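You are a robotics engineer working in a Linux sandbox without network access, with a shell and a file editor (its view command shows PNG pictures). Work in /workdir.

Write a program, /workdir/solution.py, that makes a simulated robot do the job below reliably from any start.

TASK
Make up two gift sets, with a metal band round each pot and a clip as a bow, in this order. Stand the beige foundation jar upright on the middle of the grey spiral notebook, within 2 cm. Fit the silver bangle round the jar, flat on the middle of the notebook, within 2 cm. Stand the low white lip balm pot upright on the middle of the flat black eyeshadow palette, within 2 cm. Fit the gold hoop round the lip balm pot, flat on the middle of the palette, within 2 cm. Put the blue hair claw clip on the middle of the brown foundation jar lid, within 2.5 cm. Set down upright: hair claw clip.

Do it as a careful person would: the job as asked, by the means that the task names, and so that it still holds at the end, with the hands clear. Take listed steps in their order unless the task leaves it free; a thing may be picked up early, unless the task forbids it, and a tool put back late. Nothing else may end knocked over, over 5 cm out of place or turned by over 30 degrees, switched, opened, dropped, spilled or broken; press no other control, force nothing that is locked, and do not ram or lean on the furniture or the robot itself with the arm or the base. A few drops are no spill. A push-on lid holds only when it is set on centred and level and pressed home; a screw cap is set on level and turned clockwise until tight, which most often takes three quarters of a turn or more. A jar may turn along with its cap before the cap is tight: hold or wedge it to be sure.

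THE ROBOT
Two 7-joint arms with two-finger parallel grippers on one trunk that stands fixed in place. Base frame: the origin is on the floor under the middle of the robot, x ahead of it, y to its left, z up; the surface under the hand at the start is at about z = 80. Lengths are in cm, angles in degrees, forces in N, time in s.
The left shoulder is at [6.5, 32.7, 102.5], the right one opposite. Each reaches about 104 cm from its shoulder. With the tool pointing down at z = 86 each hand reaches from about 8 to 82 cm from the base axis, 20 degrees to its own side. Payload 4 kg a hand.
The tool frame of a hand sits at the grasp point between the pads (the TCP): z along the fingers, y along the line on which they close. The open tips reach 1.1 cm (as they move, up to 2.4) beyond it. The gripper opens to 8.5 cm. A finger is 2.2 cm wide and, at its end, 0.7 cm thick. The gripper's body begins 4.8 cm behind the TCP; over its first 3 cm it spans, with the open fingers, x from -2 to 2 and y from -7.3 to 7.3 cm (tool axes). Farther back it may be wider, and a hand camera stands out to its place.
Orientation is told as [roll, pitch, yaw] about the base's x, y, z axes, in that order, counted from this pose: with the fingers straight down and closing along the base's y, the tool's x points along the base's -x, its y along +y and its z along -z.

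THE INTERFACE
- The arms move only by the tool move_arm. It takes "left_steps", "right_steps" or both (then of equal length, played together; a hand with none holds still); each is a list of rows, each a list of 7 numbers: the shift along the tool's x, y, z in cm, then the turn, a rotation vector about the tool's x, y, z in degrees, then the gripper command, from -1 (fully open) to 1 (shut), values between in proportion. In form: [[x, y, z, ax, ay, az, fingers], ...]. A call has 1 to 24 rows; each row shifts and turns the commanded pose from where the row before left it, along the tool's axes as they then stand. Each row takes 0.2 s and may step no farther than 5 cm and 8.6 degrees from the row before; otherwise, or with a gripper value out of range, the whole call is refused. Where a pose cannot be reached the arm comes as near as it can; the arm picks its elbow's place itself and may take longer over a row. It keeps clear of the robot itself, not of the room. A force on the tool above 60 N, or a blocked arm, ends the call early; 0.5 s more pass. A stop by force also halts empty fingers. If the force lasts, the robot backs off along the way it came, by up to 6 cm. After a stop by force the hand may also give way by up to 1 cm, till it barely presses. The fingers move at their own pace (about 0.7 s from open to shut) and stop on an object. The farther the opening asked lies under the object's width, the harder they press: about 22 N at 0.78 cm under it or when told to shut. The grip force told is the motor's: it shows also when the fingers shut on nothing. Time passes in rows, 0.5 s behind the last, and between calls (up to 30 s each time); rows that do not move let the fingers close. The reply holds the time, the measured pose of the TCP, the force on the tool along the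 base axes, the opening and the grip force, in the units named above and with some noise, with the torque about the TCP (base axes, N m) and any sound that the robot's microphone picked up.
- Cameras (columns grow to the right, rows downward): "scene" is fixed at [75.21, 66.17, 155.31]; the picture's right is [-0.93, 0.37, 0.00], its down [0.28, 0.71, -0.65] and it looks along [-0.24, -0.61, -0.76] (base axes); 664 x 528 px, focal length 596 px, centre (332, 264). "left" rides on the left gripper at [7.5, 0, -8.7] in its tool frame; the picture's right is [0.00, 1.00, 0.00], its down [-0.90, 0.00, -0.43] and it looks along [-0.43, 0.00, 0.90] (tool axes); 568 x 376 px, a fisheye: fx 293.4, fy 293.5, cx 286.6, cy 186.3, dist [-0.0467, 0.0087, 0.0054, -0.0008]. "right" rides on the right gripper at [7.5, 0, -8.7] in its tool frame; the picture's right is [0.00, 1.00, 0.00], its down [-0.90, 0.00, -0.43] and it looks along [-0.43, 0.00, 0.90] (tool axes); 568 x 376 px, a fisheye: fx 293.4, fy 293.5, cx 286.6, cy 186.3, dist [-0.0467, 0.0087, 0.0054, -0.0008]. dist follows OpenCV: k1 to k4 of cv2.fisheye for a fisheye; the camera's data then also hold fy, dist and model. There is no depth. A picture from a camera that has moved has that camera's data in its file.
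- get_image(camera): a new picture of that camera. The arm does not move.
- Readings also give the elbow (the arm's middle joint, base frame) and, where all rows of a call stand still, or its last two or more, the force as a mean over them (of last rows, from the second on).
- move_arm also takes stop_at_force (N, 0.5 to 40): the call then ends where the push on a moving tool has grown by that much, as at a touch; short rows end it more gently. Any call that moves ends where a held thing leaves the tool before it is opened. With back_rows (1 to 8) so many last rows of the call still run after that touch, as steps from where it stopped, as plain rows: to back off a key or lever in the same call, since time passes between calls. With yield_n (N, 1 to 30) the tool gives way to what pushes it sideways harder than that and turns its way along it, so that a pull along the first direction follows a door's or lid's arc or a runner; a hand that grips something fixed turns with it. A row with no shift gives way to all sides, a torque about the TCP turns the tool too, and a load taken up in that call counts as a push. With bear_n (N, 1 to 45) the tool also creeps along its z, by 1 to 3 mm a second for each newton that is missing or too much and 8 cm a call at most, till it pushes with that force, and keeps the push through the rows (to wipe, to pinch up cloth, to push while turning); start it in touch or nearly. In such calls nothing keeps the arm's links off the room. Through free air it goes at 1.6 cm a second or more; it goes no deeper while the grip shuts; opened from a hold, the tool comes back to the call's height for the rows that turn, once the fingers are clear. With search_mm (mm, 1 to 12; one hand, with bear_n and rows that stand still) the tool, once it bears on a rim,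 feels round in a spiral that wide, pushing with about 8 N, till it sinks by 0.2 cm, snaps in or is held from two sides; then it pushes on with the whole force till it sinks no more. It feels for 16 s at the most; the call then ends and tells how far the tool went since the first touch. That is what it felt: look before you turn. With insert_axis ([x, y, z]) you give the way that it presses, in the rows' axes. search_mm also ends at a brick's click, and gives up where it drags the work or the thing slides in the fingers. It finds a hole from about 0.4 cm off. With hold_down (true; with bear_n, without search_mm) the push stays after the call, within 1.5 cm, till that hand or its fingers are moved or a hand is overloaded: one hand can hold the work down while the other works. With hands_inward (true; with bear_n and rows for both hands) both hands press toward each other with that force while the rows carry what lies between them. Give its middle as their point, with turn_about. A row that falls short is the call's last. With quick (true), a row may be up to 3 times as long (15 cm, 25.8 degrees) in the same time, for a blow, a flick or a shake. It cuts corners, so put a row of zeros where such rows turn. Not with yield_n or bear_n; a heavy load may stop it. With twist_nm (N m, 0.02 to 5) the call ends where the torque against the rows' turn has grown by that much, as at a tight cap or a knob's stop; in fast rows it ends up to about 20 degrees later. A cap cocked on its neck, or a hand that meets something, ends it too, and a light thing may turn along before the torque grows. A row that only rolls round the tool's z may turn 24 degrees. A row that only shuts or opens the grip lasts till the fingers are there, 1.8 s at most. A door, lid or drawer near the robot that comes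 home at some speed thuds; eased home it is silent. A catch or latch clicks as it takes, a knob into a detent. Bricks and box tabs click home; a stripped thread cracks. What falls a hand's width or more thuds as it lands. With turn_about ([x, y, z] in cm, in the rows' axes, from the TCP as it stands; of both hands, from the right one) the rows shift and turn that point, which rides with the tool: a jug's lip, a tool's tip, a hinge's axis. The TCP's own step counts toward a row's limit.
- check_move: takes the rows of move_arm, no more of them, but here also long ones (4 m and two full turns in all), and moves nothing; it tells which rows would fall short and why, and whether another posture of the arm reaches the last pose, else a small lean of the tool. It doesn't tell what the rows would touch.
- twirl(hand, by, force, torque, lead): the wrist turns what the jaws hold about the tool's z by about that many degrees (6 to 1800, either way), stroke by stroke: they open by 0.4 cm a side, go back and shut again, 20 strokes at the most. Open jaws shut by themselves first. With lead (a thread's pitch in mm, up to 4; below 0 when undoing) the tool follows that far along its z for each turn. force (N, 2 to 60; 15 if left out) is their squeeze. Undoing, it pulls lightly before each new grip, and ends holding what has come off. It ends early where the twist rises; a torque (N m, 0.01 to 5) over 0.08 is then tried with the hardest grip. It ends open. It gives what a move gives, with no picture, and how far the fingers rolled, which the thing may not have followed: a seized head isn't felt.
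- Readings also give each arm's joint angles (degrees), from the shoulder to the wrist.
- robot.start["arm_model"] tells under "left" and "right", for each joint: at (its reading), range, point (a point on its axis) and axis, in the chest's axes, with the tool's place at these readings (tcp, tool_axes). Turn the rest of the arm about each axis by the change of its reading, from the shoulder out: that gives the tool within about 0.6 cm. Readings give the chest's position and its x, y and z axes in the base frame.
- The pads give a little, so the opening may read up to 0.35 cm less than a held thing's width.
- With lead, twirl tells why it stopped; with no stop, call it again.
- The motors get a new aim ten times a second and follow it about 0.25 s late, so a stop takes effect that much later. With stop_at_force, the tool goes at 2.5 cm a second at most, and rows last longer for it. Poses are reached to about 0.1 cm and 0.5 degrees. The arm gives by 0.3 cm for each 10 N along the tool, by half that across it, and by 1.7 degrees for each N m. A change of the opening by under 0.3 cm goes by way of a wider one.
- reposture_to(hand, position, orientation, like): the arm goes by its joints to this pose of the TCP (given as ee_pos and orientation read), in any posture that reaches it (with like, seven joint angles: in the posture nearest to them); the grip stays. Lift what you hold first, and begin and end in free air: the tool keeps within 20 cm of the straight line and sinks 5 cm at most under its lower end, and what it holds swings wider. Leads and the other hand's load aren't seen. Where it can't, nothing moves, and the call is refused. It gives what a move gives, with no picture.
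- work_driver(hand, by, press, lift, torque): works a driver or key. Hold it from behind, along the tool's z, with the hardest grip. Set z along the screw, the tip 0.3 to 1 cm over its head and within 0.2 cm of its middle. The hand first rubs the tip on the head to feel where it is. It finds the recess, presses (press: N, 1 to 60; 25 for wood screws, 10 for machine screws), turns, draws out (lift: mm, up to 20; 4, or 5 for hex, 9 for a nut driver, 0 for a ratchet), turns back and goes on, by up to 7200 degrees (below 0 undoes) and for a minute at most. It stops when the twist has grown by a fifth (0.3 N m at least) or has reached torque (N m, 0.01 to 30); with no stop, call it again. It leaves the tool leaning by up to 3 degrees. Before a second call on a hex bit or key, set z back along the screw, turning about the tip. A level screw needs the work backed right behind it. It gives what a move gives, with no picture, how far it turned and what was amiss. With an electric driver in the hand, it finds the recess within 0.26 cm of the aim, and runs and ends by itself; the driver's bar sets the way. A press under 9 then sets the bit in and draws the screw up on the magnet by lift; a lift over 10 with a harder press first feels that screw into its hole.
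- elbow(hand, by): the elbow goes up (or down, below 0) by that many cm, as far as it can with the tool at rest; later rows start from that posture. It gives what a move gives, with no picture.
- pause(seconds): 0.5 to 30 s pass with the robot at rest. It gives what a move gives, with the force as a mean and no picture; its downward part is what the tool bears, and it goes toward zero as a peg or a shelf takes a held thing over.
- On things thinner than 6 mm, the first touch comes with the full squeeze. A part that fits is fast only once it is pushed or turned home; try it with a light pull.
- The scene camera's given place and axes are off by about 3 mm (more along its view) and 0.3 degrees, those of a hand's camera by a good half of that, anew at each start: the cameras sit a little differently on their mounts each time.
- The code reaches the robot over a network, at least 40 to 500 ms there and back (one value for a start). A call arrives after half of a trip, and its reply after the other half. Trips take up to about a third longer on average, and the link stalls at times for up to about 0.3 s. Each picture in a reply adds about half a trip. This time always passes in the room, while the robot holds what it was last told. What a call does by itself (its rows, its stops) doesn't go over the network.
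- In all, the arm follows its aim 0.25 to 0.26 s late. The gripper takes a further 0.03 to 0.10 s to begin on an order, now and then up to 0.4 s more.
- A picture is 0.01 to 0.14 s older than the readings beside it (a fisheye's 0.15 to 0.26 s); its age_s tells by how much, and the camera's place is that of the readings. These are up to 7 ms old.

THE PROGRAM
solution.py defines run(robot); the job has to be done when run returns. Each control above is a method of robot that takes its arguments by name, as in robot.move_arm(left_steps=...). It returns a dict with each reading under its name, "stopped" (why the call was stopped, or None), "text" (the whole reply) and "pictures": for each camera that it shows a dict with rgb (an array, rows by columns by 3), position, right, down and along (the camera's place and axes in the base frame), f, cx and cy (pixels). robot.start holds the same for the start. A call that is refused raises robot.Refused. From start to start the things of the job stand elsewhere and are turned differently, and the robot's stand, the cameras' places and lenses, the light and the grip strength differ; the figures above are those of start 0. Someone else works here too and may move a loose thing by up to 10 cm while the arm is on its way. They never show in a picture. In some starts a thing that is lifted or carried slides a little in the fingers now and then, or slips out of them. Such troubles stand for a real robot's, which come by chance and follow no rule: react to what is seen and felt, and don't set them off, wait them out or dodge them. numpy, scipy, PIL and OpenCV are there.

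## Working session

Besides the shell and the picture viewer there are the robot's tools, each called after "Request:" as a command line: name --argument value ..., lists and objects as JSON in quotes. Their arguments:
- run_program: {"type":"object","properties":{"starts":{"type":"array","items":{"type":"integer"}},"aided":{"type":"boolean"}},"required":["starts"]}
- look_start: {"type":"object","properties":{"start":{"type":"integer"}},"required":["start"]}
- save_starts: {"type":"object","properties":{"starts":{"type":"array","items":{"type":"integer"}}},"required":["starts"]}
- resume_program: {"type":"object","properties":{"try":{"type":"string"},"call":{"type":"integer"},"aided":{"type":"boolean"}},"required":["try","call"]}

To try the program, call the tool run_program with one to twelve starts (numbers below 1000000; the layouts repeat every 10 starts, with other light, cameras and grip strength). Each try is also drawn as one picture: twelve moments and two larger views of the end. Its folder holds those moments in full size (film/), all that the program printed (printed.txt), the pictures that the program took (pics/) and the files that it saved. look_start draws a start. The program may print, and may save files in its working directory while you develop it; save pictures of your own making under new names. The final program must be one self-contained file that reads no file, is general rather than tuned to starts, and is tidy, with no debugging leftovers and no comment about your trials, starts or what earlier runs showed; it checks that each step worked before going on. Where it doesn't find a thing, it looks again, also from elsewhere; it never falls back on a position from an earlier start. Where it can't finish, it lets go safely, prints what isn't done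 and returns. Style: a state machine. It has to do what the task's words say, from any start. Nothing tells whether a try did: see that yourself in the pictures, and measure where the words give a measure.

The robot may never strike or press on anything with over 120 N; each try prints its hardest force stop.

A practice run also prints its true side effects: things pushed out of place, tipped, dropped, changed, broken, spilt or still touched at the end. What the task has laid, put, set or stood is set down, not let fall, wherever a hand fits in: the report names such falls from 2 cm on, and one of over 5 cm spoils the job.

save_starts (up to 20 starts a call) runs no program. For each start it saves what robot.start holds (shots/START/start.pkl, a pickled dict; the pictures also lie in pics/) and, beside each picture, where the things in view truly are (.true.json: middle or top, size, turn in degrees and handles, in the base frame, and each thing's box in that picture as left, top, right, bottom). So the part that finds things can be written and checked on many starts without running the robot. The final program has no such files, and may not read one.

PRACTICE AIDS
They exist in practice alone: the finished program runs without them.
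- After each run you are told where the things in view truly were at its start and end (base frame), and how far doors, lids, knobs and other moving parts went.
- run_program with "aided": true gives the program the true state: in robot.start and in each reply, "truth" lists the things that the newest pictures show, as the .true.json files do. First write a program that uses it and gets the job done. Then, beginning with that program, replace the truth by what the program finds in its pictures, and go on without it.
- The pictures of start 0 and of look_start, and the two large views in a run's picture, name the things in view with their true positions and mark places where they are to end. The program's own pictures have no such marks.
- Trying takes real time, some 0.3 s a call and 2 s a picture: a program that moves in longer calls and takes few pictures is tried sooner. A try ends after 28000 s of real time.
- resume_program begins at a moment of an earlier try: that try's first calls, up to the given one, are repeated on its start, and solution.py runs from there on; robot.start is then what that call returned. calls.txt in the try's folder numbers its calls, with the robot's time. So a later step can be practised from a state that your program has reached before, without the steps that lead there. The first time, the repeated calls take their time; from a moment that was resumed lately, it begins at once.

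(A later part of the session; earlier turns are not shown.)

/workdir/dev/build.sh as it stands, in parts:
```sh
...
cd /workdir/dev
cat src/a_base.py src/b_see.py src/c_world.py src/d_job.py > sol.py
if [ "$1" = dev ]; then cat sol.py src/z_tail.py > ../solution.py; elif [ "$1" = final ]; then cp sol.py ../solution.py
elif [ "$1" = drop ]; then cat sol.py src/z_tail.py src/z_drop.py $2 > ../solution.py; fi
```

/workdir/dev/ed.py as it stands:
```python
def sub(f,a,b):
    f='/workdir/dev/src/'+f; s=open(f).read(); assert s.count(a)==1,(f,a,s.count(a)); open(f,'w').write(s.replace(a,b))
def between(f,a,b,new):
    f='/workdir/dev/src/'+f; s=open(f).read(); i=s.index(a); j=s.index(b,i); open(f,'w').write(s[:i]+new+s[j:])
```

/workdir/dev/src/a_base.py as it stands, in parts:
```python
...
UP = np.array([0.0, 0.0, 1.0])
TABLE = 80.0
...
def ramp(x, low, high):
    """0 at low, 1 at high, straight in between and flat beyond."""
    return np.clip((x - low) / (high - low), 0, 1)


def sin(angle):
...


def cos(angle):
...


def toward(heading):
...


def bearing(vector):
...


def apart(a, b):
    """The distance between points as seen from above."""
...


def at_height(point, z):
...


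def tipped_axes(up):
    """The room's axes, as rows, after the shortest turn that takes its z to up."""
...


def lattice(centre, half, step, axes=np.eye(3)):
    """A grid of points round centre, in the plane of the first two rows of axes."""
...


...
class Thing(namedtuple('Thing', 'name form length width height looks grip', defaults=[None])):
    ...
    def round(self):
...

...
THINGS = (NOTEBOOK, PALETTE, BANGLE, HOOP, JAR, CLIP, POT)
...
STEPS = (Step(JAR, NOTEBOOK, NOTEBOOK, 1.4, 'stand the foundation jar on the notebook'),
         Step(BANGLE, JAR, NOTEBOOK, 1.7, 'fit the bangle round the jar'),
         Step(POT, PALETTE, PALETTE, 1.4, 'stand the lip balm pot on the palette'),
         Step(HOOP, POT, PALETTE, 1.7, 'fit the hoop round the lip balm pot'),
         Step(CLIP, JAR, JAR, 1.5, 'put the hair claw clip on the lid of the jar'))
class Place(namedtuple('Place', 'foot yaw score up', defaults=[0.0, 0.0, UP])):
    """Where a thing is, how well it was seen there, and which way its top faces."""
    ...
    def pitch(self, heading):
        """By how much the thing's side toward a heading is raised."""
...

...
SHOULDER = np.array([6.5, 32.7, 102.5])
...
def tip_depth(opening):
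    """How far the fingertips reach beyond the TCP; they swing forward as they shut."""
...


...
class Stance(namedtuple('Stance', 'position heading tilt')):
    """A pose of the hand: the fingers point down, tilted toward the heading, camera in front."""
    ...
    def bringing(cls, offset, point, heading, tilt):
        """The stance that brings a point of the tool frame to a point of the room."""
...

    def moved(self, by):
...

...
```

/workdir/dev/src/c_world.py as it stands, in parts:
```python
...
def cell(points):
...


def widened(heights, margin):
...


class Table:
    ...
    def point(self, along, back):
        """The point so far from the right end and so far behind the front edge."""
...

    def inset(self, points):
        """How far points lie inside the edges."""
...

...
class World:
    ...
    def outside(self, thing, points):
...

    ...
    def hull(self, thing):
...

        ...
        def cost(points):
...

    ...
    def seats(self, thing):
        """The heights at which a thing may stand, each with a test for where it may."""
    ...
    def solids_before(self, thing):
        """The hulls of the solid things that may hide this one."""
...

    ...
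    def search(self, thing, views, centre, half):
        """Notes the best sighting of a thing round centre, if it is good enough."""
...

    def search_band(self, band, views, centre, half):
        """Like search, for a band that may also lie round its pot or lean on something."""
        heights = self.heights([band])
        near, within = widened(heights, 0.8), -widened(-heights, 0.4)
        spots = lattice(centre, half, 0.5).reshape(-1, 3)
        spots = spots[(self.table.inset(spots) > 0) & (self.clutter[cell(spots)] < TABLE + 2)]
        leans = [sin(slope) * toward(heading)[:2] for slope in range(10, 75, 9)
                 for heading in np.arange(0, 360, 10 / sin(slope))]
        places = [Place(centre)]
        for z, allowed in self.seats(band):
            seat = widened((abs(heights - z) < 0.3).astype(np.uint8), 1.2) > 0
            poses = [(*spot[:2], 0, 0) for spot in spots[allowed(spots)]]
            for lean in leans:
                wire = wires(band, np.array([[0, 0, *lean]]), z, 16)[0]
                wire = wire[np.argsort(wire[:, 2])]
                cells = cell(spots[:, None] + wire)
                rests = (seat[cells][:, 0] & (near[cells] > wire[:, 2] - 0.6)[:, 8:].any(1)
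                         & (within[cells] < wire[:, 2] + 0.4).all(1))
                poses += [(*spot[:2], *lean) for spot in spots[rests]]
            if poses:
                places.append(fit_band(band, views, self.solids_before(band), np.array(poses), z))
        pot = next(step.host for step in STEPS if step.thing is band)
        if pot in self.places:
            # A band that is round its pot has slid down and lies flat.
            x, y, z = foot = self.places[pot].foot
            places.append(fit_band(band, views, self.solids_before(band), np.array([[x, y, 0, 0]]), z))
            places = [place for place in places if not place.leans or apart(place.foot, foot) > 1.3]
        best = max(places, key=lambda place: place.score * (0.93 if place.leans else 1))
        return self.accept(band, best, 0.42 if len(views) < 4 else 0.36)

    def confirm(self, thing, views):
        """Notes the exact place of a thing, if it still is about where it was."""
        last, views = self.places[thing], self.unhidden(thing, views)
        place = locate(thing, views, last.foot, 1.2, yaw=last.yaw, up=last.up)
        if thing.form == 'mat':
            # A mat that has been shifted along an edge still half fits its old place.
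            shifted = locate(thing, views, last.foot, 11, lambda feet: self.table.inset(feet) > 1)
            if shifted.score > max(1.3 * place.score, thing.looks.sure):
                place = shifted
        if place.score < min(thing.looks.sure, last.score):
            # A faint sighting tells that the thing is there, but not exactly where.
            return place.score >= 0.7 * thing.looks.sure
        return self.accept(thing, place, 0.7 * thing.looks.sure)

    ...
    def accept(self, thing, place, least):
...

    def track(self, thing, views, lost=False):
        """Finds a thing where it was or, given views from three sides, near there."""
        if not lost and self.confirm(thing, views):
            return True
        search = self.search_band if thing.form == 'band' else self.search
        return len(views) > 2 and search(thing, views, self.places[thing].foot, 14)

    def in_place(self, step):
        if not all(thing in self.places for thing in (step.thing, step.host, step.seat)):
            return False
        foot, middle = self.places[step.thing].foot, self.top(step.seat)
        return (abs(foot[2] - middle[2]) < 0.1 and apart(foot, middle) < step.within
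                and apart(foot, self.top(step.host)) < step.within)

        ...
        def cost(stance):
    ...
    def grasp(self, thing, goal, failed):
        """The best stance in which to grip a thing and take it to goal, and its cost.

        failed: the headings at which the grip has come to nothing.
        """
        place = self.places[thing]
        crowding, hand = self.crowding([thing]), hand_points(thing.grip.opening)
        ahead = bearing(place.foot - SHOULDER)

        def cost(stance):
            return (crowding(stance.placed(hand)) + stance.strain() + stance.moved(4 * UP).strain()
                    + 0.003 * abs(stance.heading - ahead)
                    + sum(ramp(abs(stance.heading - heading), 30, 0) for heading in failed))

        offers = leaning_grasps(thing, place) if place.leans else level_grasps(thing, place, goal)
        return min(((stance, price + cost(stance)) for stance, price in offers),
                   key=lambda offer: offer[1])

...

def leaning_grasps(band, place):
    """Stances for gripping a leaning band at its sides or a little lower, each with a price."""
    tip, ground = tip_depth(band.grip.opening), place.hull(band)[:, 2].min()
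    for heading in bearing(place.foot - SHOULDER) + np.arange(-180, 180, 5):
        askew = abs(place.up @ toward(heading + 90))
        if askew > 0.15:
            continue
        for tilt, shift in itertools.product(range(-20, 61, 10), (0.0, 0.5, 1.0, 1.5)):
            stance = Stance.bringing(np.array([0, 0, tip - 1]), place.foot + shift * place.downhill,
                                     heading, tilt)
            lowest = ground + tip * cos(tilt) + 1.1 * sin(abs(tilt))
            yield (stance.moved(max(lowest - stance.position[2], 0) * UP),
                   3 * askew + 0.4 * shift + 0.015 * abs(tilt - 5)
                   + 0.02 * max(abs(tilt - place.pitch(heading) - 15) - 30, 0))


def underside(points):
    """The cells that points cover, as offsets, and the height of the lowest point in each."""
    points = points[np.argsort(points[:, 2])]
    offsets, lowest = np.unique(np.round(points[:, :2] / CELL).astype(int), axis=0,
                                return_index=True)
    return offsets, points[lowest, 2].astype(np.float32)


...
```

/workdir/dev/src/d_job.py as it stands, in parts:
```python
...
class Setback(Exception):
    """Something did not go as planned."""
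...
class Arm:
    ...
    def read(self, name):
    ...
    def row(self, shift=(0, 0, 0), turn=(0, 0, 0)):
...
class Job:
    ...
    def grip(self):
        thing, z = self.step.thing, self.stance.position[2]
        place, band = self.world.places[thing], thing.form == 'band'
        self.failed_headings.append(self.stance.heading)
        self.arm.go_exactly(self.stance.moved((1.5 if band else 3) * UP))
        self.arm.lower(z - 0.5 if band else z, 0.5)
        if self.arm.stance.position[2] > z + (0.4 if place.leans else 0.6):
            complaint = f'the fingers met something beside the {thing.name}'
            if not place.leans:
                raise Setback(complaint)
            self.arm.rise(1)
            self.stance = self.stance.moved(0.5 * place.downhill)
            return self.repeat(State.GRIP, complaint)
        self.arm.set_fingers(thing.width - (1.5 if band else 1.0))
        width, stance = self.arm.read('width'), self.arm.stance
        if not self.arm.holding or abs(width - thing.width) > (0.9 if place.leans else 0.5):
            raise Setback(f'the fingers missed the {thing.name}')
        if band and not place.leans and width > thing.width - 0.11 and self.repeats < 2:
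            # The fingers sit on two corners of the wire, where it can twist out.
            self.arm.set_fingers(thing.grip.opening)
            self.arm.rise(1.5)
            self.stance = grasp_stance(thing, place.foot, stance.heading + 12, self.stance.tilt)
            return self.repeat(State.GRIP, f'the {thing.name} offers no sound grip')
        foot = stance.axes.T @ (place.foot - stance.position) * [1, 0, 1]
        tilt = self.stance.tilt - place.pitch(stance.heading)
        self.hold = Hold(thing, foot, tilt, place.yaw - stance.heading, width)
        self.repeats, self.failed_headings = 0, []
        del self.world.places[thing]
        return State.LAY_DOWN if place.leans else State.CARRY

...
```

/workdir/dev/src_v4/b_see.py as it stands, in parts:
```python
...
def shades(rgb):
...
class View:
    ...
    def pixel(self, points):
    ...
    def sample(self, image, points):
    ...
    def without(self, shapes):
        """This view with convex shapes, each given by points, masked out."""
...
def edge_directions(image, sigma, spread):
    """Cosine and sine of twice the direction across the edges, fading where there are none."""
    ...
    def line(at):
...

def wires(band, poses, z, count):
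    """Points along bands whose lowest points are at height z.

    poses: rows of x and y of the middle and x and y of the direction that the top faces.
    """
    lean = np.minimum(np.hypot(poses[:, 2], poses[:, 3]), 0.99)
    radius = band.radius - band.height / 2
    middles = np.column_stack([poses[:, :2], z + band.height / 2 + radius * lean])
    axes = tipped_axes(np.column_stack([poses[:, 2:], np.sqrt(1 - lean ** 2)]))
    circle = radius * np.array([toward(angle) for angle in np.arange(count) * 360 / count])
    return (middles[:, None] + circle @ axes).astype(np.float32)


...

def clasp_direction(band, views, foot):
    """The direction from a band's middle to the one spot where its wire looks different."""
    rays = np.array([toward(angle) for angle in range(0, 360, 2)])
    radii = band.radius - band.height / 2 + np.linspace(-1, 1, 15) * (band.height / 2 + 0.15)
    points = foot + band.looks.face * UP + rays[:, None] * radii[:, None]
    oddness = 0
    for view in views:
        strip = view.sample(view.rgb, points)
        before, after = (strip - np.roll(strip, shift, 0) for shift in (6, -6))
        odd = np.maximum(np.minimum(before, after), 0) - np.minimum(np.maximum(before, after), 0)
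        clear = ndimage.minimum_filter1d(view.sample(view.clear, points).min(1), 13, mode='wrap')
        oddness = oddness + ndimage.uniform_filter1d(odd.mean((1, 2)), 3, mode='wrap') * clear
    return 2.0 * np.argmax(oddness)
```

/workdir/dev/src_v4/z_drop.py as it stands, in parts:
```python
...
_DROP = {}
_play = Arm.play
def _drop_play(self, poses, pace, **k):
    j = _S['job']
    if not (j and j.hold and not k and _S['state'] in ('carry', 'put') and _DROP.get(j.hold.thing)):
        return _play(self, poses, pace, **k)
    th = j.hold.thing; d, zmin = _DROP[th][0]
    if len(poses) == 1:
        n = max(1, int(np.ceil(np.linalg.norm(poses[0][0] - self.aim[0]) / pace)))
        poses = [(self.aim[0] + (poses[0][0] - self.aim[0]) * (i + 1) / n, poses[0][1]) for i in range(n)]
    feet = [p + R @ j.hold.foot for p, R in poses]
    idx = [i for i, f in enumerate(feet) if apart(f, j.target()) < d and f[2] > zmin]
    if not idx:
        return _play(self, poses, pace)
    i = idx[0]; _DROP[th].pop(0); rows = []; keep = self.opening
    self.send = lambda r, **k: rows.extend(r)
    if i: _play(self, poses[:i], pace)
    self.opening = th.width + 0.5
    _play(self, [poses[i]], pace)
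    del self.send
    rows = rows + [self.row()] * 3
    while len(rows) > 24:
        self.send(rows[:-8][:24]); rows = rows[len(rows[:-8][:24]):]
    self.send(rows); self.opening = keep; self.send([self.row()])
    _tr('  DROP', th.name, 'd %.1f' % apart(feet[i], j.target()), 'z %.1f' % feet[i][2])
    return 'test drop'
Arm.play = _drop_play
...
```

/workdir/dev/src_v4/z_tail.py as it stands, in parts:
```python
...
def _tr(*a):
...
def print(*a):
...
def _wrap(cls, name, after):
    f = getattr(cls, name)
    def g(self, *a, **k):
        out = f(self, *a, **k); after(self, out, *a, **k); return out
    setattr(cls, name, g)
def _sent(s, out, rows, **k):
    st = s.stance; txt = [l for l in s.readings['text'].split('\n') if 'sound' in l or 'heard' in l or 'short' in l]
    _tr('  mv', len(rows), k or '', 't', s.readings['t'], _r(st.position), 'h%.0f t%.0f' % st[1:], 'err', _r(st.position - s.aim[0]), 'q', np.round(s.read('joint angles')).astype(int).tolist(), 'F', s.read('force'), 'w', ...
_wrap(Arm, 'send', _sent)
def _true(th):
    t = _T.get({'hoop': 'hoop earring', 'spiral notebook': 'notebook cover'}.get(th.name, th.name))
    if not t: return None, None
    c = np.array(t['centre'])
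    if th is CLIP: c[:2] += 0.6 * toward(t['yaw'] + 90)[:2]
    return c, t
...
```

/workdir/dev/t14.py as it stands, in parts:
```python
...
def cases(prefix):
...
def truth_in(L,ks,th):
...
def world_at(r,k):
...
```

```bash
cd /workdir/dev; cp -r src /tmp/src_before_e28; cat > e28.py <<'E'
from ed import *
between('b_see.py','def wires(','def clasp_direction','''def rims(thing, poses, z, level, count):
    """Points on circles round a round thing, at a level above its foot, for poses that may lean.

    poses: rows of x and y of the foot and x and y of the direction that the top faces.
    z: the height of the thing's lowest point.
    """
    wire = thing.height / 2 if thing.form == 'band' else 0
    lean = np.minimum(np.hypot(poses[:, 2], poses[:, 3]), 0.99)
    up = np.column_stack([poses[:, 2:], np.sqrt(1 - lean ** 2)])
    feet = np.column_stack([poses[:, :2], z + (thing.radius - wire) * lean + wire * (1 - up[:, 2])])
    rays = np.array([toward(angle) for angle in np.arange(count) * 360 / count])
    circle = (thing.radius - wire) * rays + level * UP
    return (feet[:, None] + circle @ tipped_axes(up)).astype(np.float32)


def normals(points):
    """The directions that circles face, from points on them."""
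    quarter = points.shape[-2] // 4
    a, b, c, d = np.moveaxis(points[..., ::quarter, :], -2, 0)
    up = np.cross(a - c, b - d)
    return up / np.linalg.norm(up, axis=-1, keepdims=True)


def fit_rim(thing, views, solids, poses, z):
    """Refines guesses at the pose of a round thing that may lean; gives the best place."""
    colour, face, blind = thing.looks[:3]
    sights = []
    for view in views:
        spread = 0.27 * view.focal[0] / np.linalg.norm(view.origin - [*poses[0, :2], z])
        cover = np.max([~view.without([hull]).clear * hull[:, 2].max() for hull in solids]
                       + [~view.clear * 2 * TABLE], 0)
        tint = ramp(cv2.dilate(colour(*shades(view.rgb)), np.ones((3, 3))), 0, 0.6)
        edges = [field * (blind + (1 - blind) * tint)
                 for field in edge_directions(view.rgb, 1.0, spread)]
        sights.append(np.dstack([*edges, view.clear, cover]))

    def score(points):
        agreement = seen = 0
        for view, sight in zip(views, sights):
            straight, slanted, clear, cover = np.moveaxis(view.sample(sight, points), -1, 0)
            pixels, rays = view.pixel(points), view.origin - points.mean(1)
            twice = 2 * bearing(np.roll(pixels, 1, 1) - np.roll(pixels, -1, 1))
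            # Seen edge-on, a circle would fit any straight line.
            facing = abs((normals(points) * rays).sum(1)) / np.linalg.norm(rays, axis=1)
            clear = clear * (points[..., 2] > cover) * ramp(facing, 0.1, 0.4)[:, None]
            agreement += ((straight * cos(twice) - slanted * sin(twice)) * clear).mean(1)
            seen += clear.mean(1)
        return agreement / np.maximum(seen, 0.5 * len(views))

    chance = np.random.default_rng(0)
    for spread in (0.3, 0.2, 0.12, 0.07, 0.04, 0.0):
        parts = np.array_split(poses, len(poses) // 20000 + 1)
        scores = np.concatenate([score(rims(thing, part, z, face, 32)) for part in parts])
        best = poses[np.argsort(-scores)[:100]]
        jitter = chance.normal(0, spread, (3000, 4)) * (1, 1, 0.3, 0.3)
        poses = np.vstack([best, np.resize(best, jitter.shape) + jitter])
    points = rims(thing, best[:1], z, face, 4)[0].astype(float)
    up = normals(points)
    place = Place(points.mean(0) - face * up, 0.0, scores.max(), up)
    return place if place.leans else Place(at_height(points.mean(0), z), 0.0, place.score)


''')
between('c_world.py','    def search_band(','    def confirm(self','''    def search_leaning(self, thing, views, centre, half):
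        """Like search, for a round thing that may also have come to lean on something."""
        heights, solids = self.heights([thing]), self.solids_before(thing)
        near, within = widened(heights, 0.8), -widened(-heights, 0.4)
        spots = lattice(centre, half, 0.5).reshape(-1, 3)
        spots = spots[(self.table.inset(spots) > 0) & (self.clutter[cell(spots)] < TABLE + 2)]
        steepest = np.degrees(np.arctan2(thing.radius, thing.height))
        leans = [sin(slope) * toward(heading)[:2] for slope in np.arange(10, min(steepest, 75), 9)
                 for heading in np.arange(0, 360, 10 / sin(slope))]
        places = [Place(centre)]
        for z, allowed in self.seats(thing):
            seat = widened((abs(heights - z) < 0.3).astype(np.uint8), 1.2) > 0
            poses = [(*spot[:2], 0, 0) for spot in spots[allowed(spots)]]
            for lean in leans:
                rim = rims(thing, np.array([[0, 0, *lean]]), z, 0.2, 16)[0]
                rim = rim[np.argsort(rim[:, 2])]
                cells = cell(spots[:, None] + rim)
                rests = (seat[cells][:, 0] & (near[cells] > rim[:, 2] - 0.6)[:, 8:].any(1)
                         & (within[cells] < rim[:, 2] + 0.4).all(1))
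                poses += [(*spot[:2], *lean) for spot in spots[rests]]
            if poses:
                places.append(fit_rim(thing, views, solids, np.array(poses), z))
        host = next(step.host for step in STEPS if step.thing is thing)
        if thing.form == 'band' and host in self.places:
            # A band that is round its pot has slid down and lies flat.
            x, y, z = foot = self.places[host].foot
            places.append(fit_rim(thing, views, solids, np.array([[x, y, 0, 0]]), z))
            places = [place for place in places if not place.leans or apart(place.foot, foot) > 1.3]
        best = max(places, key=lambda place: place.score * (0.93 if place.leans else 1))
        return self.accept(thing, best, 0.42 if len(views) < 4 else 0.36)

''')
sub('c_world.py',"search = self.search_band if thing.form == 'band' else self.search","search = self.search_leaning if thing.round else self.search")
E
python3 e28.py && ./build.sh && cat > t21.py <<'E'
from t14 import *
from multiprocessing import Pool
def one(a):
    r,name,ks=a; th=[t for t in THINGS if t.name==name][0]
    L,W,mk=world_at(r,ks[0]); t=truth_in(L,ks,th); V=[mk(k) for k in ks]
    if t is None or th.name not in L[ks[0]]['places'] or len(ks)<3: return r+' '+name+' skipped'
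    c=np.array(L[ks[0]]['places'][th.name][0]); tc=np.array(t['centre'])
    got=[]; f=sol.fit_rim
    def g(*a): p=f(*a); got.append(p); return p
    acc=[]; W.accept=lambda th,p,l:acc.append(p)
    W.search(th,V,c,14)
    sol.fit_rim=g; t0=time.time(); W.search_leaning(th,V,c,14); sol.fit_rim=f; del W.accept
    hh={'foundation jar':2.8,'lip balm pot':1.1}.get(name,th.looks.face)
    d=lambda p:'%.2f %s t%.0f'%(p.score,np.round(p.foot+p.up*hh-tc,1).tolist(),np.degrees(np.arccos(p.up[2])))
    got.sort(key=lambda p:-p.score*(0.93 if p.leans else 1))
    return '%s %s %s true %d | flat %s || '%(r[2:],ks[0],name[-4:],t['tilt'],d(acc[0]))+' | '.join(map(d,got[:2]))+' %.0fs'%(time.time()-t0)
if __name__=='__main__':
    A=[(r,th.name,ks) for p in sys.argv[2:] for r,th,ks in cases(p) if th.form==sys.argv[1]]
    for l in Pool(2).imap(one,A): print(l,flush=True)
E
time python3 t21.py pot 015 017
```

```text
5_start50 10  jar true 90 | flat 0.19 [-1.7, 2.1, 0.4] t0 || 0.17 [2.2, -13.6, 0.7] t8 | 0.13 [7.9, -0.9, 2.0] t16 5s
5_start50 42  pot true 0 | flat 0.46 [-0.0, 0.3, 0.0] t0 || 0.39 [-0.1, 0.3, 0.0] t0 | 0.24 [-2.6, -8.6, 2.5] t31 6s
5_start51 10  jar true 90 | flat 0.21 [10.0, -12.1, 0.4] t0 || 0.25 [9.7, -12.4, 0.4] t0 | 0.23 [-17.4, -10.1, 2.1] t20 4s
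5_start51 42  pot true 88 | flat 0.21 [2.8, -14.5, 78.7] t0 || 0.49 [6.6, -21.2, 79.4] t19 | 0.19 [-1.6, -19.1, 81.1] t25 5s
5_start52 10  jar true 0 | flat 0.55 [-0.1, 0.1, 0.0] t0 || 0.50 [-0.1, 0.1, 0.0] t0 | 0.13 [14.1, -7.3, 1.5] t10 4s
5_start52 44  pot true 0 | flat 0.34 [0.0, 0.1, 0.0] t0 || 0.29 [0.0, 0.1, 0.0] t0 | 0.27 [-3.2, -5.9, 2.5] t32 5s
5_start53 10  jar true 0 | flat 0.68 [0.0, -0.0, 0.0] t0 || 0.51 [-0.0, 0.1, 0.0] t0 | 0.19 [15.2, 8.5, 1.1] t0 5s
5_start53 34  pot true 0 | flat 0.58 [0.0, 0.0, 0.0] t0 || 0.45 [0.0, 0.0, 0.0] t0 | 0.25 [9.8, -7.0, 1.8] t21 6s
5_start54 10  jar true 0 | flat 0.49 [-0.0, 0.1, 0.0] t0 || 0.58 [-0.0, 0.1, 0.0] t0 | 0.13 [11.9, 6.6, 1.5] t11 4s
5_start54 42  pot true 0 | flat 0.47 [-0.1, 0.0, 0.0] t0 || 0.43 [-0.1, 0.1, 0.0] t0 | 0.27 [8.5, -11.0, 1.5] t10 5s
5_start55 10  jar true 83 | flat 0.19 [10.0, -7.7, 0.2] t0 || 0.21 [9.5, -7.4, 0.5] t8 | 0.14 [5.2, 15.2, 1.7] t0 4s
5_start55 42  pot true 0 | flat 0.68 [0.0, 0.4, -0.0] t0 || 0.62 [0.0, 0.4, -0.0] t0 | 0.23 [11.3, -2.8, -1.1] t0 5s
7_start70 10  jar true 0 | flat 0.72 [-0.1, 0.0, -0.0] t0 || 0.54 [-0.0, 0.0, -0.0] t0 | 0.13 [8.9, 7.0, 0.4] t0 4s
7_start70 33  pot true 0 | flat 0.58 [0.0, 0.1, 0.0] t0 || 0.44 [0.0, 0.1, 0.0] t0 | 0.20 [-6.0, -10.7, 2.0] t27 6s
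7_start71 10  jar true 0 | flat 0.49 [-0.2, 0.3, 0.0] t0 || 0.44 [-0.2, 0.2, 0.0] t0 | 0.15 [12.3, -0.7, 1.7] t18 4s
7_start71 47  pot true 33 | flat 0.26 [9.7, -12.9, -0.9] t0 || 0.35 [0.0, 0.4, 0.1] t30 | 0.22 [1.0, 1.4, 1.8] t40 5s
7_start72 10  jar true 0 | flat 0.55 [-0.1, 0.0, 0.0] t0 || 0.45 [-0.1, 0.1, 0.0] t0 | 0.10 [-8.8, -6.3, 1.9] t29 4s
7_start72 36  pot true 0 | flat 0.26 [-0.1, -0.1, 0.0] t0 || 0.23 [-0.1, -0.1, 0.0] t0 | 0.20 [-6.1, -10.4, 2.0] t25 5s
7_start73 10  jar true 0 | flat 0.60 [-0.1, 0.3, 0.0] t0 || 0.49 [-0.1, 0.3, 0.0] t0 | 0.30 [12.6, 4.5, 1.7] t16 4s
7_start73 52  pot true 0 | flat 0.54 [0.0, 0.2, 0.0] t0 || 0.40 [0.0, 0.2, 0.0] t0 | 0.18 [0.5, -1.1, 2.3] t23 5s
7_start74 10  jar true 11 | flat 0.39 [0.1, 0.7, -0.4] t0 || 0.48 [-0.0, 0.7, -0.4] t0 | 0.16 [-2.2, -17.0, 1.1] t12 4s
7_start74 37  pot true 0 | flat 0.24 [-0.4, 0.3, 0.0] t0 || 0.30 [-0.4, 0.3, 0.0] t0 | 0.27 [-13.0, -14.1, 2.2] t21 5s
7_start75 10  jar true 0 | flat 0.51 [-0.1, 0.2, 0.0] t0 || 0.45 [-0.1, 0.2, 0.0] t0 | 0.14 [0.3, -1.5, 2.0] t14 4s
7_start75 45  pot true 0 | flat 0.46 [0.1, 0.2, 0.0] t0 || 0.34 [11.7, -15.5, 0.7] t19 | 0.26 [-8.0, 3.2, 2.2] t20 6s
real	2m16.851s
user	4m1.314s
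sys	0m10.764s
```

```bash
cd /workdir/dev; cat > e29.py <<'E'
from ed import *
between('c_world.py','    def search_leaning(','    def confirm(self','''    def open_spots(self, centre, half):
        """Points of the table round centre that are free of clutter."""
        spots = lattice(centre, half, 0.5).reshape(-1, 3)
        return spots[(self.table.inset(spots) > 0) & (self.clutter[cell(spots)] < TABLE + 2)]

    def leaning_poses(self, thing, spots, z):
        """The poses in which a round thing at one of the spots leans from height z on something."""
        heights = self.heights([thing])
        near, within = widened(heights, 0.8), -widened(-heights, 0.4)
        seat = widened((abs(heights - z) < 0.3).astype(np.uint8), 1.2) > 0
        for slope in np.arange(10, min(bearing(np.array([thing.height, thing.radius])), 75), 9):
            for heading in np.arange(0, 360, 10 / sin(slope)):
                lean = sin(slope) * toward(heading)[:2]
                rim = rims(thing, np.array([[0, 0, *lean]]), z, 0.2, 16)[0]
                rim = rim[np.argsort(rim[:, 2])]
                cells = cell(spots[:, None] + rim)
                rests = (seat[cells][:, 0] & (near[cells] > rim[:, 2] - 0.6)[:, 8:].any(1)
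                         & (within[cells] < rim[:, 2] + 0.4).all(1))
                yield from ((*spot[:2], *lean) for spot in spots[rests])

    def search_band(self, band, views, centre, half):
        """Like search, for a band that may also have come to lean on something."""
        spots, solids = self.open_spots(centre, half), self.solids_before(band)
        places = []
        for z, allowed in self.seats(band):
            flat = [(*spot[:2], 0, 0) for spot in spots[allowed(spots)]]
            places.append(fit_rim(band, views, solids, [*flat, *self.leaning_poses(band, spots, z)], z))
        pot = next(step.host for step in STEPS if step.thing is band)
        if pot in self.places:
            # A band that is round its pot has slid down and lies flat.
            x, y, z = foot = self.places[pot].foot
            places = [place for place in places if not place.leans or apart(place.foot, foot) > 1.3]
            places.append(fit_rim(band, views, solids, [(x, y, 0, 0)], z))
        best = max(places, key=lambda place: place.score * (0.93 if place.leans else 1))
        return self.accept(band, best, 0.42 if len(views) < 4 else 0.36)

    def search_astride(self, pot, views, centre, half):
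        """Like search, for a pot that leans because it stands astride the edge of a mat."""
        spots = self.open_spots(centre, half)
        poses = [pose for mat in self.places if mat.form == 'mat' for pose in
                 self.leaning_poses(pot, spots[abs(self.outside(mat, spots)) < pot.radius], TABLE)]
        return self.accept(pot, fit_rim(pot, views, self.solids_before(pot), poses, TABLE), 0.3)

''')
between('c_world.py',"        search = self.search_leaning if","    def in_place",'''        searches = {'band': [self.search_band], 'pot': [self.search, self.search_astride]}
        return len(views) > 2 and any(search(thing, views, self.places[thing].foot, 14)
                                      for search in searches.get(thing.form, [self.search]))

''')
sub('b_see.py','''    colour, face, blind = thing.looks[:3]
    sights = []
''','''    if not poses:
        return Place(np.zeros(3))
    colour, face, blind = thing.looks[:3]
    poses, sights = np.array(poses), []
''')
between('c_world.py','def leaning_grasps(','def underside','''def leaning_grasps(thing, place):
    """Stances for gripping a leaning thing at its sides, each with a price."""
    grip = thing.grip
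    tip, ground = tip_depth(grip.opening), place.hull(thing)[:, 2].min()
    middle = place.foot + (grip.gap + grip.depth) * place.up
    # A band can also be gripped lower down, away from what it leans on.
    shifts = (0.0, 0.5, 1.0, 1.5) if thing.form == 'band' else (0.0,)
    for heading in bearing(place.foot - SHOULDER) + np.arange(-180, 180, 5):
        askew = abs(place.up @ toward(heading + 90))
        if askew > 0.15:
            continue
        for tilt, shift in itertools.product(range(-20, 61, 10), shifts):
            stance = Stance.bringing(np.array([0, 0, tip - 1]), middle + shift * place.downhill,
                                     heading, tilt)
            lowest = ground + tip * cos(tilt) + 1.1 * sin(abs(tilt))
            yield (stance.moved(max(lowest - stance.position[2], 0) * UP),
                   3 * askew + 0.4 * shift + 0.015 * abs(tilt - 5)
                   + 0.02 * max(abs(tilt - place.pitch(heading) - 15) - 30, 0))


''')
sub('d_job.py','''            if not place.leans:
                raise Setback(complaint)''','''            if not (band and place.leans):
                raise Setback(complaint)''')
sub('c_world.py','''            yield (stance.moved''','''            yield (stance.moved''')
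sub('c_world.py','''        return min(((stance, price + cost(stance)) for stance, price in offers),''','''        return min(((stance, price + cost(stance)) for stance, price in offers),''')
# harness
between('z_drop.py','    i = idx[0];','    _tr(','''    i = idx[0]; _DROP[th].pop(0); rows = []; keep = self.opening
    def fake(r, aim, **k): rows.extend(r); self.aim = aim
    self.send = fake
    if i: _play(self, poses[:i], pace)
    self.opening = th.width + 0.5
    _play(self, [poses[i]], pace)
    del self.send
    rows = rows + [self.row()] * 3
    while len(rows) > 24:
        part = rows[:-8][:24]; self.readings = self.robot.move_arm(left_steps=part); rows = rows[len(part):]
    self.readings = self.robot.move_arm(left_steps=rows); self.opening = min(keep, 3.0); self.readings = self.robot.move_arm(left_steps=[self.row()]); self.aim = self.pose
''')
sub('z_tail.py','def _sent(s, out, rows, **k):','def _sent(s, out, rows, aim, **k):')
sub('z_tail.py','''    def g(self, *a, **k):
        out = f(self, *a, **k); after(self, out, *a, **k); return out
''','''    def g(self, *a, **k):
        try: out = f(self, *a, **k)
        except OutOfReach:
            if name == 'send': after(self, 'SHORT', *a, **k)
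            raise
        after(self, out, *a, **k); return out
''')
sub('z_tail.py','''def _true(th):''','''_wrap(Arm, 'swing_to', lambda s, out, st: _tr('  swing', np.round(s.read('joint angles')).astype(int).tolist()))
def _true(th):''')
E
python3 e29.py && ./build.sh && sed -i 's/W.search_leaning(th,V,c,14)/(W.search_band if th.form=="band" else W.search_astride)(th,V,c,14)/' t21.py && time python3 t21.py pot 015 017 | grep pot; python3 t21.py band 015_start54 015_start52 017_start72 017_start73
```

```text
5_start50 42  pot true 0 | flat 0.46 [-0.0, 0.3, 0.0] t0 || 0.32 [-7.5, -13.1, 1.2] t42 2s
5_start51 42  pot true 88 | flat 0.21 [2.8, -14.5, 78.7] t0 || 0.25 [3.1, -13.0, 79.5] t23 2s
5_start52 44  pot true 0 | flat 0.34 [0.0, 0.1, 0.0] t0 || 0.28 [-0.0, 0.1, 0.0] t0 2s
5_start53 34  pot true 0 | flat 0.58 [0.0, 0.0, 0.0] t0 || 0.44 [0.0, 0.1, 0.0] t0 2s
5_start54 42  pot true 0 | flat 0.47 [-0.1, 0.0, 0.0] t0 || 0.19 [2.9, -8.2, 1.1] t36 2s
5_start55 42  pot true 0 | flat 0.68 [0.0, 0.4, -0.0] t0 || 0.23 [8.9, 8.1, -0.1] t33 2s
7_start70 33  pot true 0 | flat 0.58 [0.0, 0.1, 0.0] t0 || 0.44 [0.0, 0.1, 0.0] t0 2s
7_start71 47  pot true 33 | flat 0.26 [9.7, -12.9, -0.9] t0 || 0.33 [0.0, 0.4, 0.1] t30 2s
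7_start72 36  pot true 0 | flat 0.26 [-0.1, -0.1, 0.0] t0 || 0.24 [-9.3, -6.8, 1.3] t51 2s
7_start73 52  pot true 0 | flat 0.54 [0.0, 0.2, 0.0] t0 || 0.21 [-12.1, -12.5, 1.3] t77 1s
7_start74 37  pot true 0 | flat 0.24 [-0.4, 0.3, 0.0] t0 || 0.24 [-10.9, -10.5, 1.4] t75 1s
7_start75 45  pot true 0 | flat 0.46 [0.1, 0.2, 0.0] t0 || 0.24 [-1.0, 1.4, 1.3] t45 2s
5_start54 50 hoop true 0 | flat 0.54 [0.0, 0.1, -0.0] t0 || 0.74 [0.0, 0.1, -0.0] t0 | 0.26 [1.4, 3.4, 4.3] t94 10s
5_start54 54 hoop true 0 | flat 0.35 [0.0, 0.1, -0.0] t0 || 0.43 [0.2, 0.1, -0.0] t0 | 0.45 [0.2, -0.0, 1.3] t28 11s
5_start52 18 ngle true 0 | flat 0.30 [-0.1, 0.0, 0.0] t0 || 0.61 [-0.2, 0.2, 0.0] t0 | 0.30 [-15.1, -2.8, 0.8] t32 11s
5_start52 22 ngle true 65 | flat 0.18 [-5.9, -1.5, -3.1] t0 || 0.32 [0.0, -0.0, 0.0] t62 | 0.27 [2.2, 13.6, -1.8] t14 11s
5_start52 52 hoop true 20 | flat 0.29 [-0.1, 0.1, -1.0] t0 || 0.60 [0.0, 0.0, -0.0] t21 | 0.40 [-0.5, 0.2, 0.9] t18 12s
5_start52 60 hoop true 33 | flat 0.29 [-0.2, 0.3, -1.5] t0 || 0.52 [0.1, 0.0, -0.1] t30 | 0.51 [-0.0, -0.2, -0.4] t34 11s
7_start72 20 ngle true 58 | flat 0.22 [-6.8, -0.7, -3.0] t0 || 0.40 [-0.0, 0.3, -0.1] t57 | 0.30 [-4.0, -9.8, -4.0] t0 10s
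7_start72 28 ngle true 180 | flat 0.38 [-0.0, 0.1, 0.0] t0 || 0.61 [-0.0, -0.0, 0.0] t0 | 0.59 [0.1, 0.1, -1.0] t0 10s
7_start72 45 hoop true 32 | flat 0.27 [-0.1, 0.6, -1.5] t0 || 0.51 [-0.0, -0.0, -0.4] t32 | 0.51 [-0.1, 0.0, -0.1] t30 12s
7_start72 56 hoop true 34 | flat 0.34 [-0.1, 0.5, -1.6] t0 || 0.54 [0.0, 0.0, -0.2] t32 | 0.41 [0.1, 0.2, -1.3] t42 11s
7_start73 22 ngle true 0 | flat 0.33 [-0.1, 0.0, 0.0] t0 || 0.62 [-0.0, 0.2, 0.0] t0 | 0.26 [-14.5, 7.0, -0.3] t13 10s
7_start73 26 ngle true 63 | flat 0.16 [-1.8, -0.8, -3.2] t0 || 0.35 [-0.0, 0.2, -0.1] t62 | 0.30 [-2.2, -0.9, -3.2] t0 9s
7_start73 60 hoop true 0 | flat 0.57 [-0.0, 0.1, -0.0] t0 || 0.67 [-0.0, 0.1, -0.0] t0 | 0.25 [-4.4, 5.9, 2.9] t30 12s
7_start73 64 hoop true 17 | flat 0.41 [-0.2, 0.2, -0.8] t0 || 0.67 [0.0, 0.1, 0.0] t18 | 0.30 [-2.9, 5.1, 2.6] t42 11s
real	1m33.743s
user	2m45.747s
sys	0m9.011s
```

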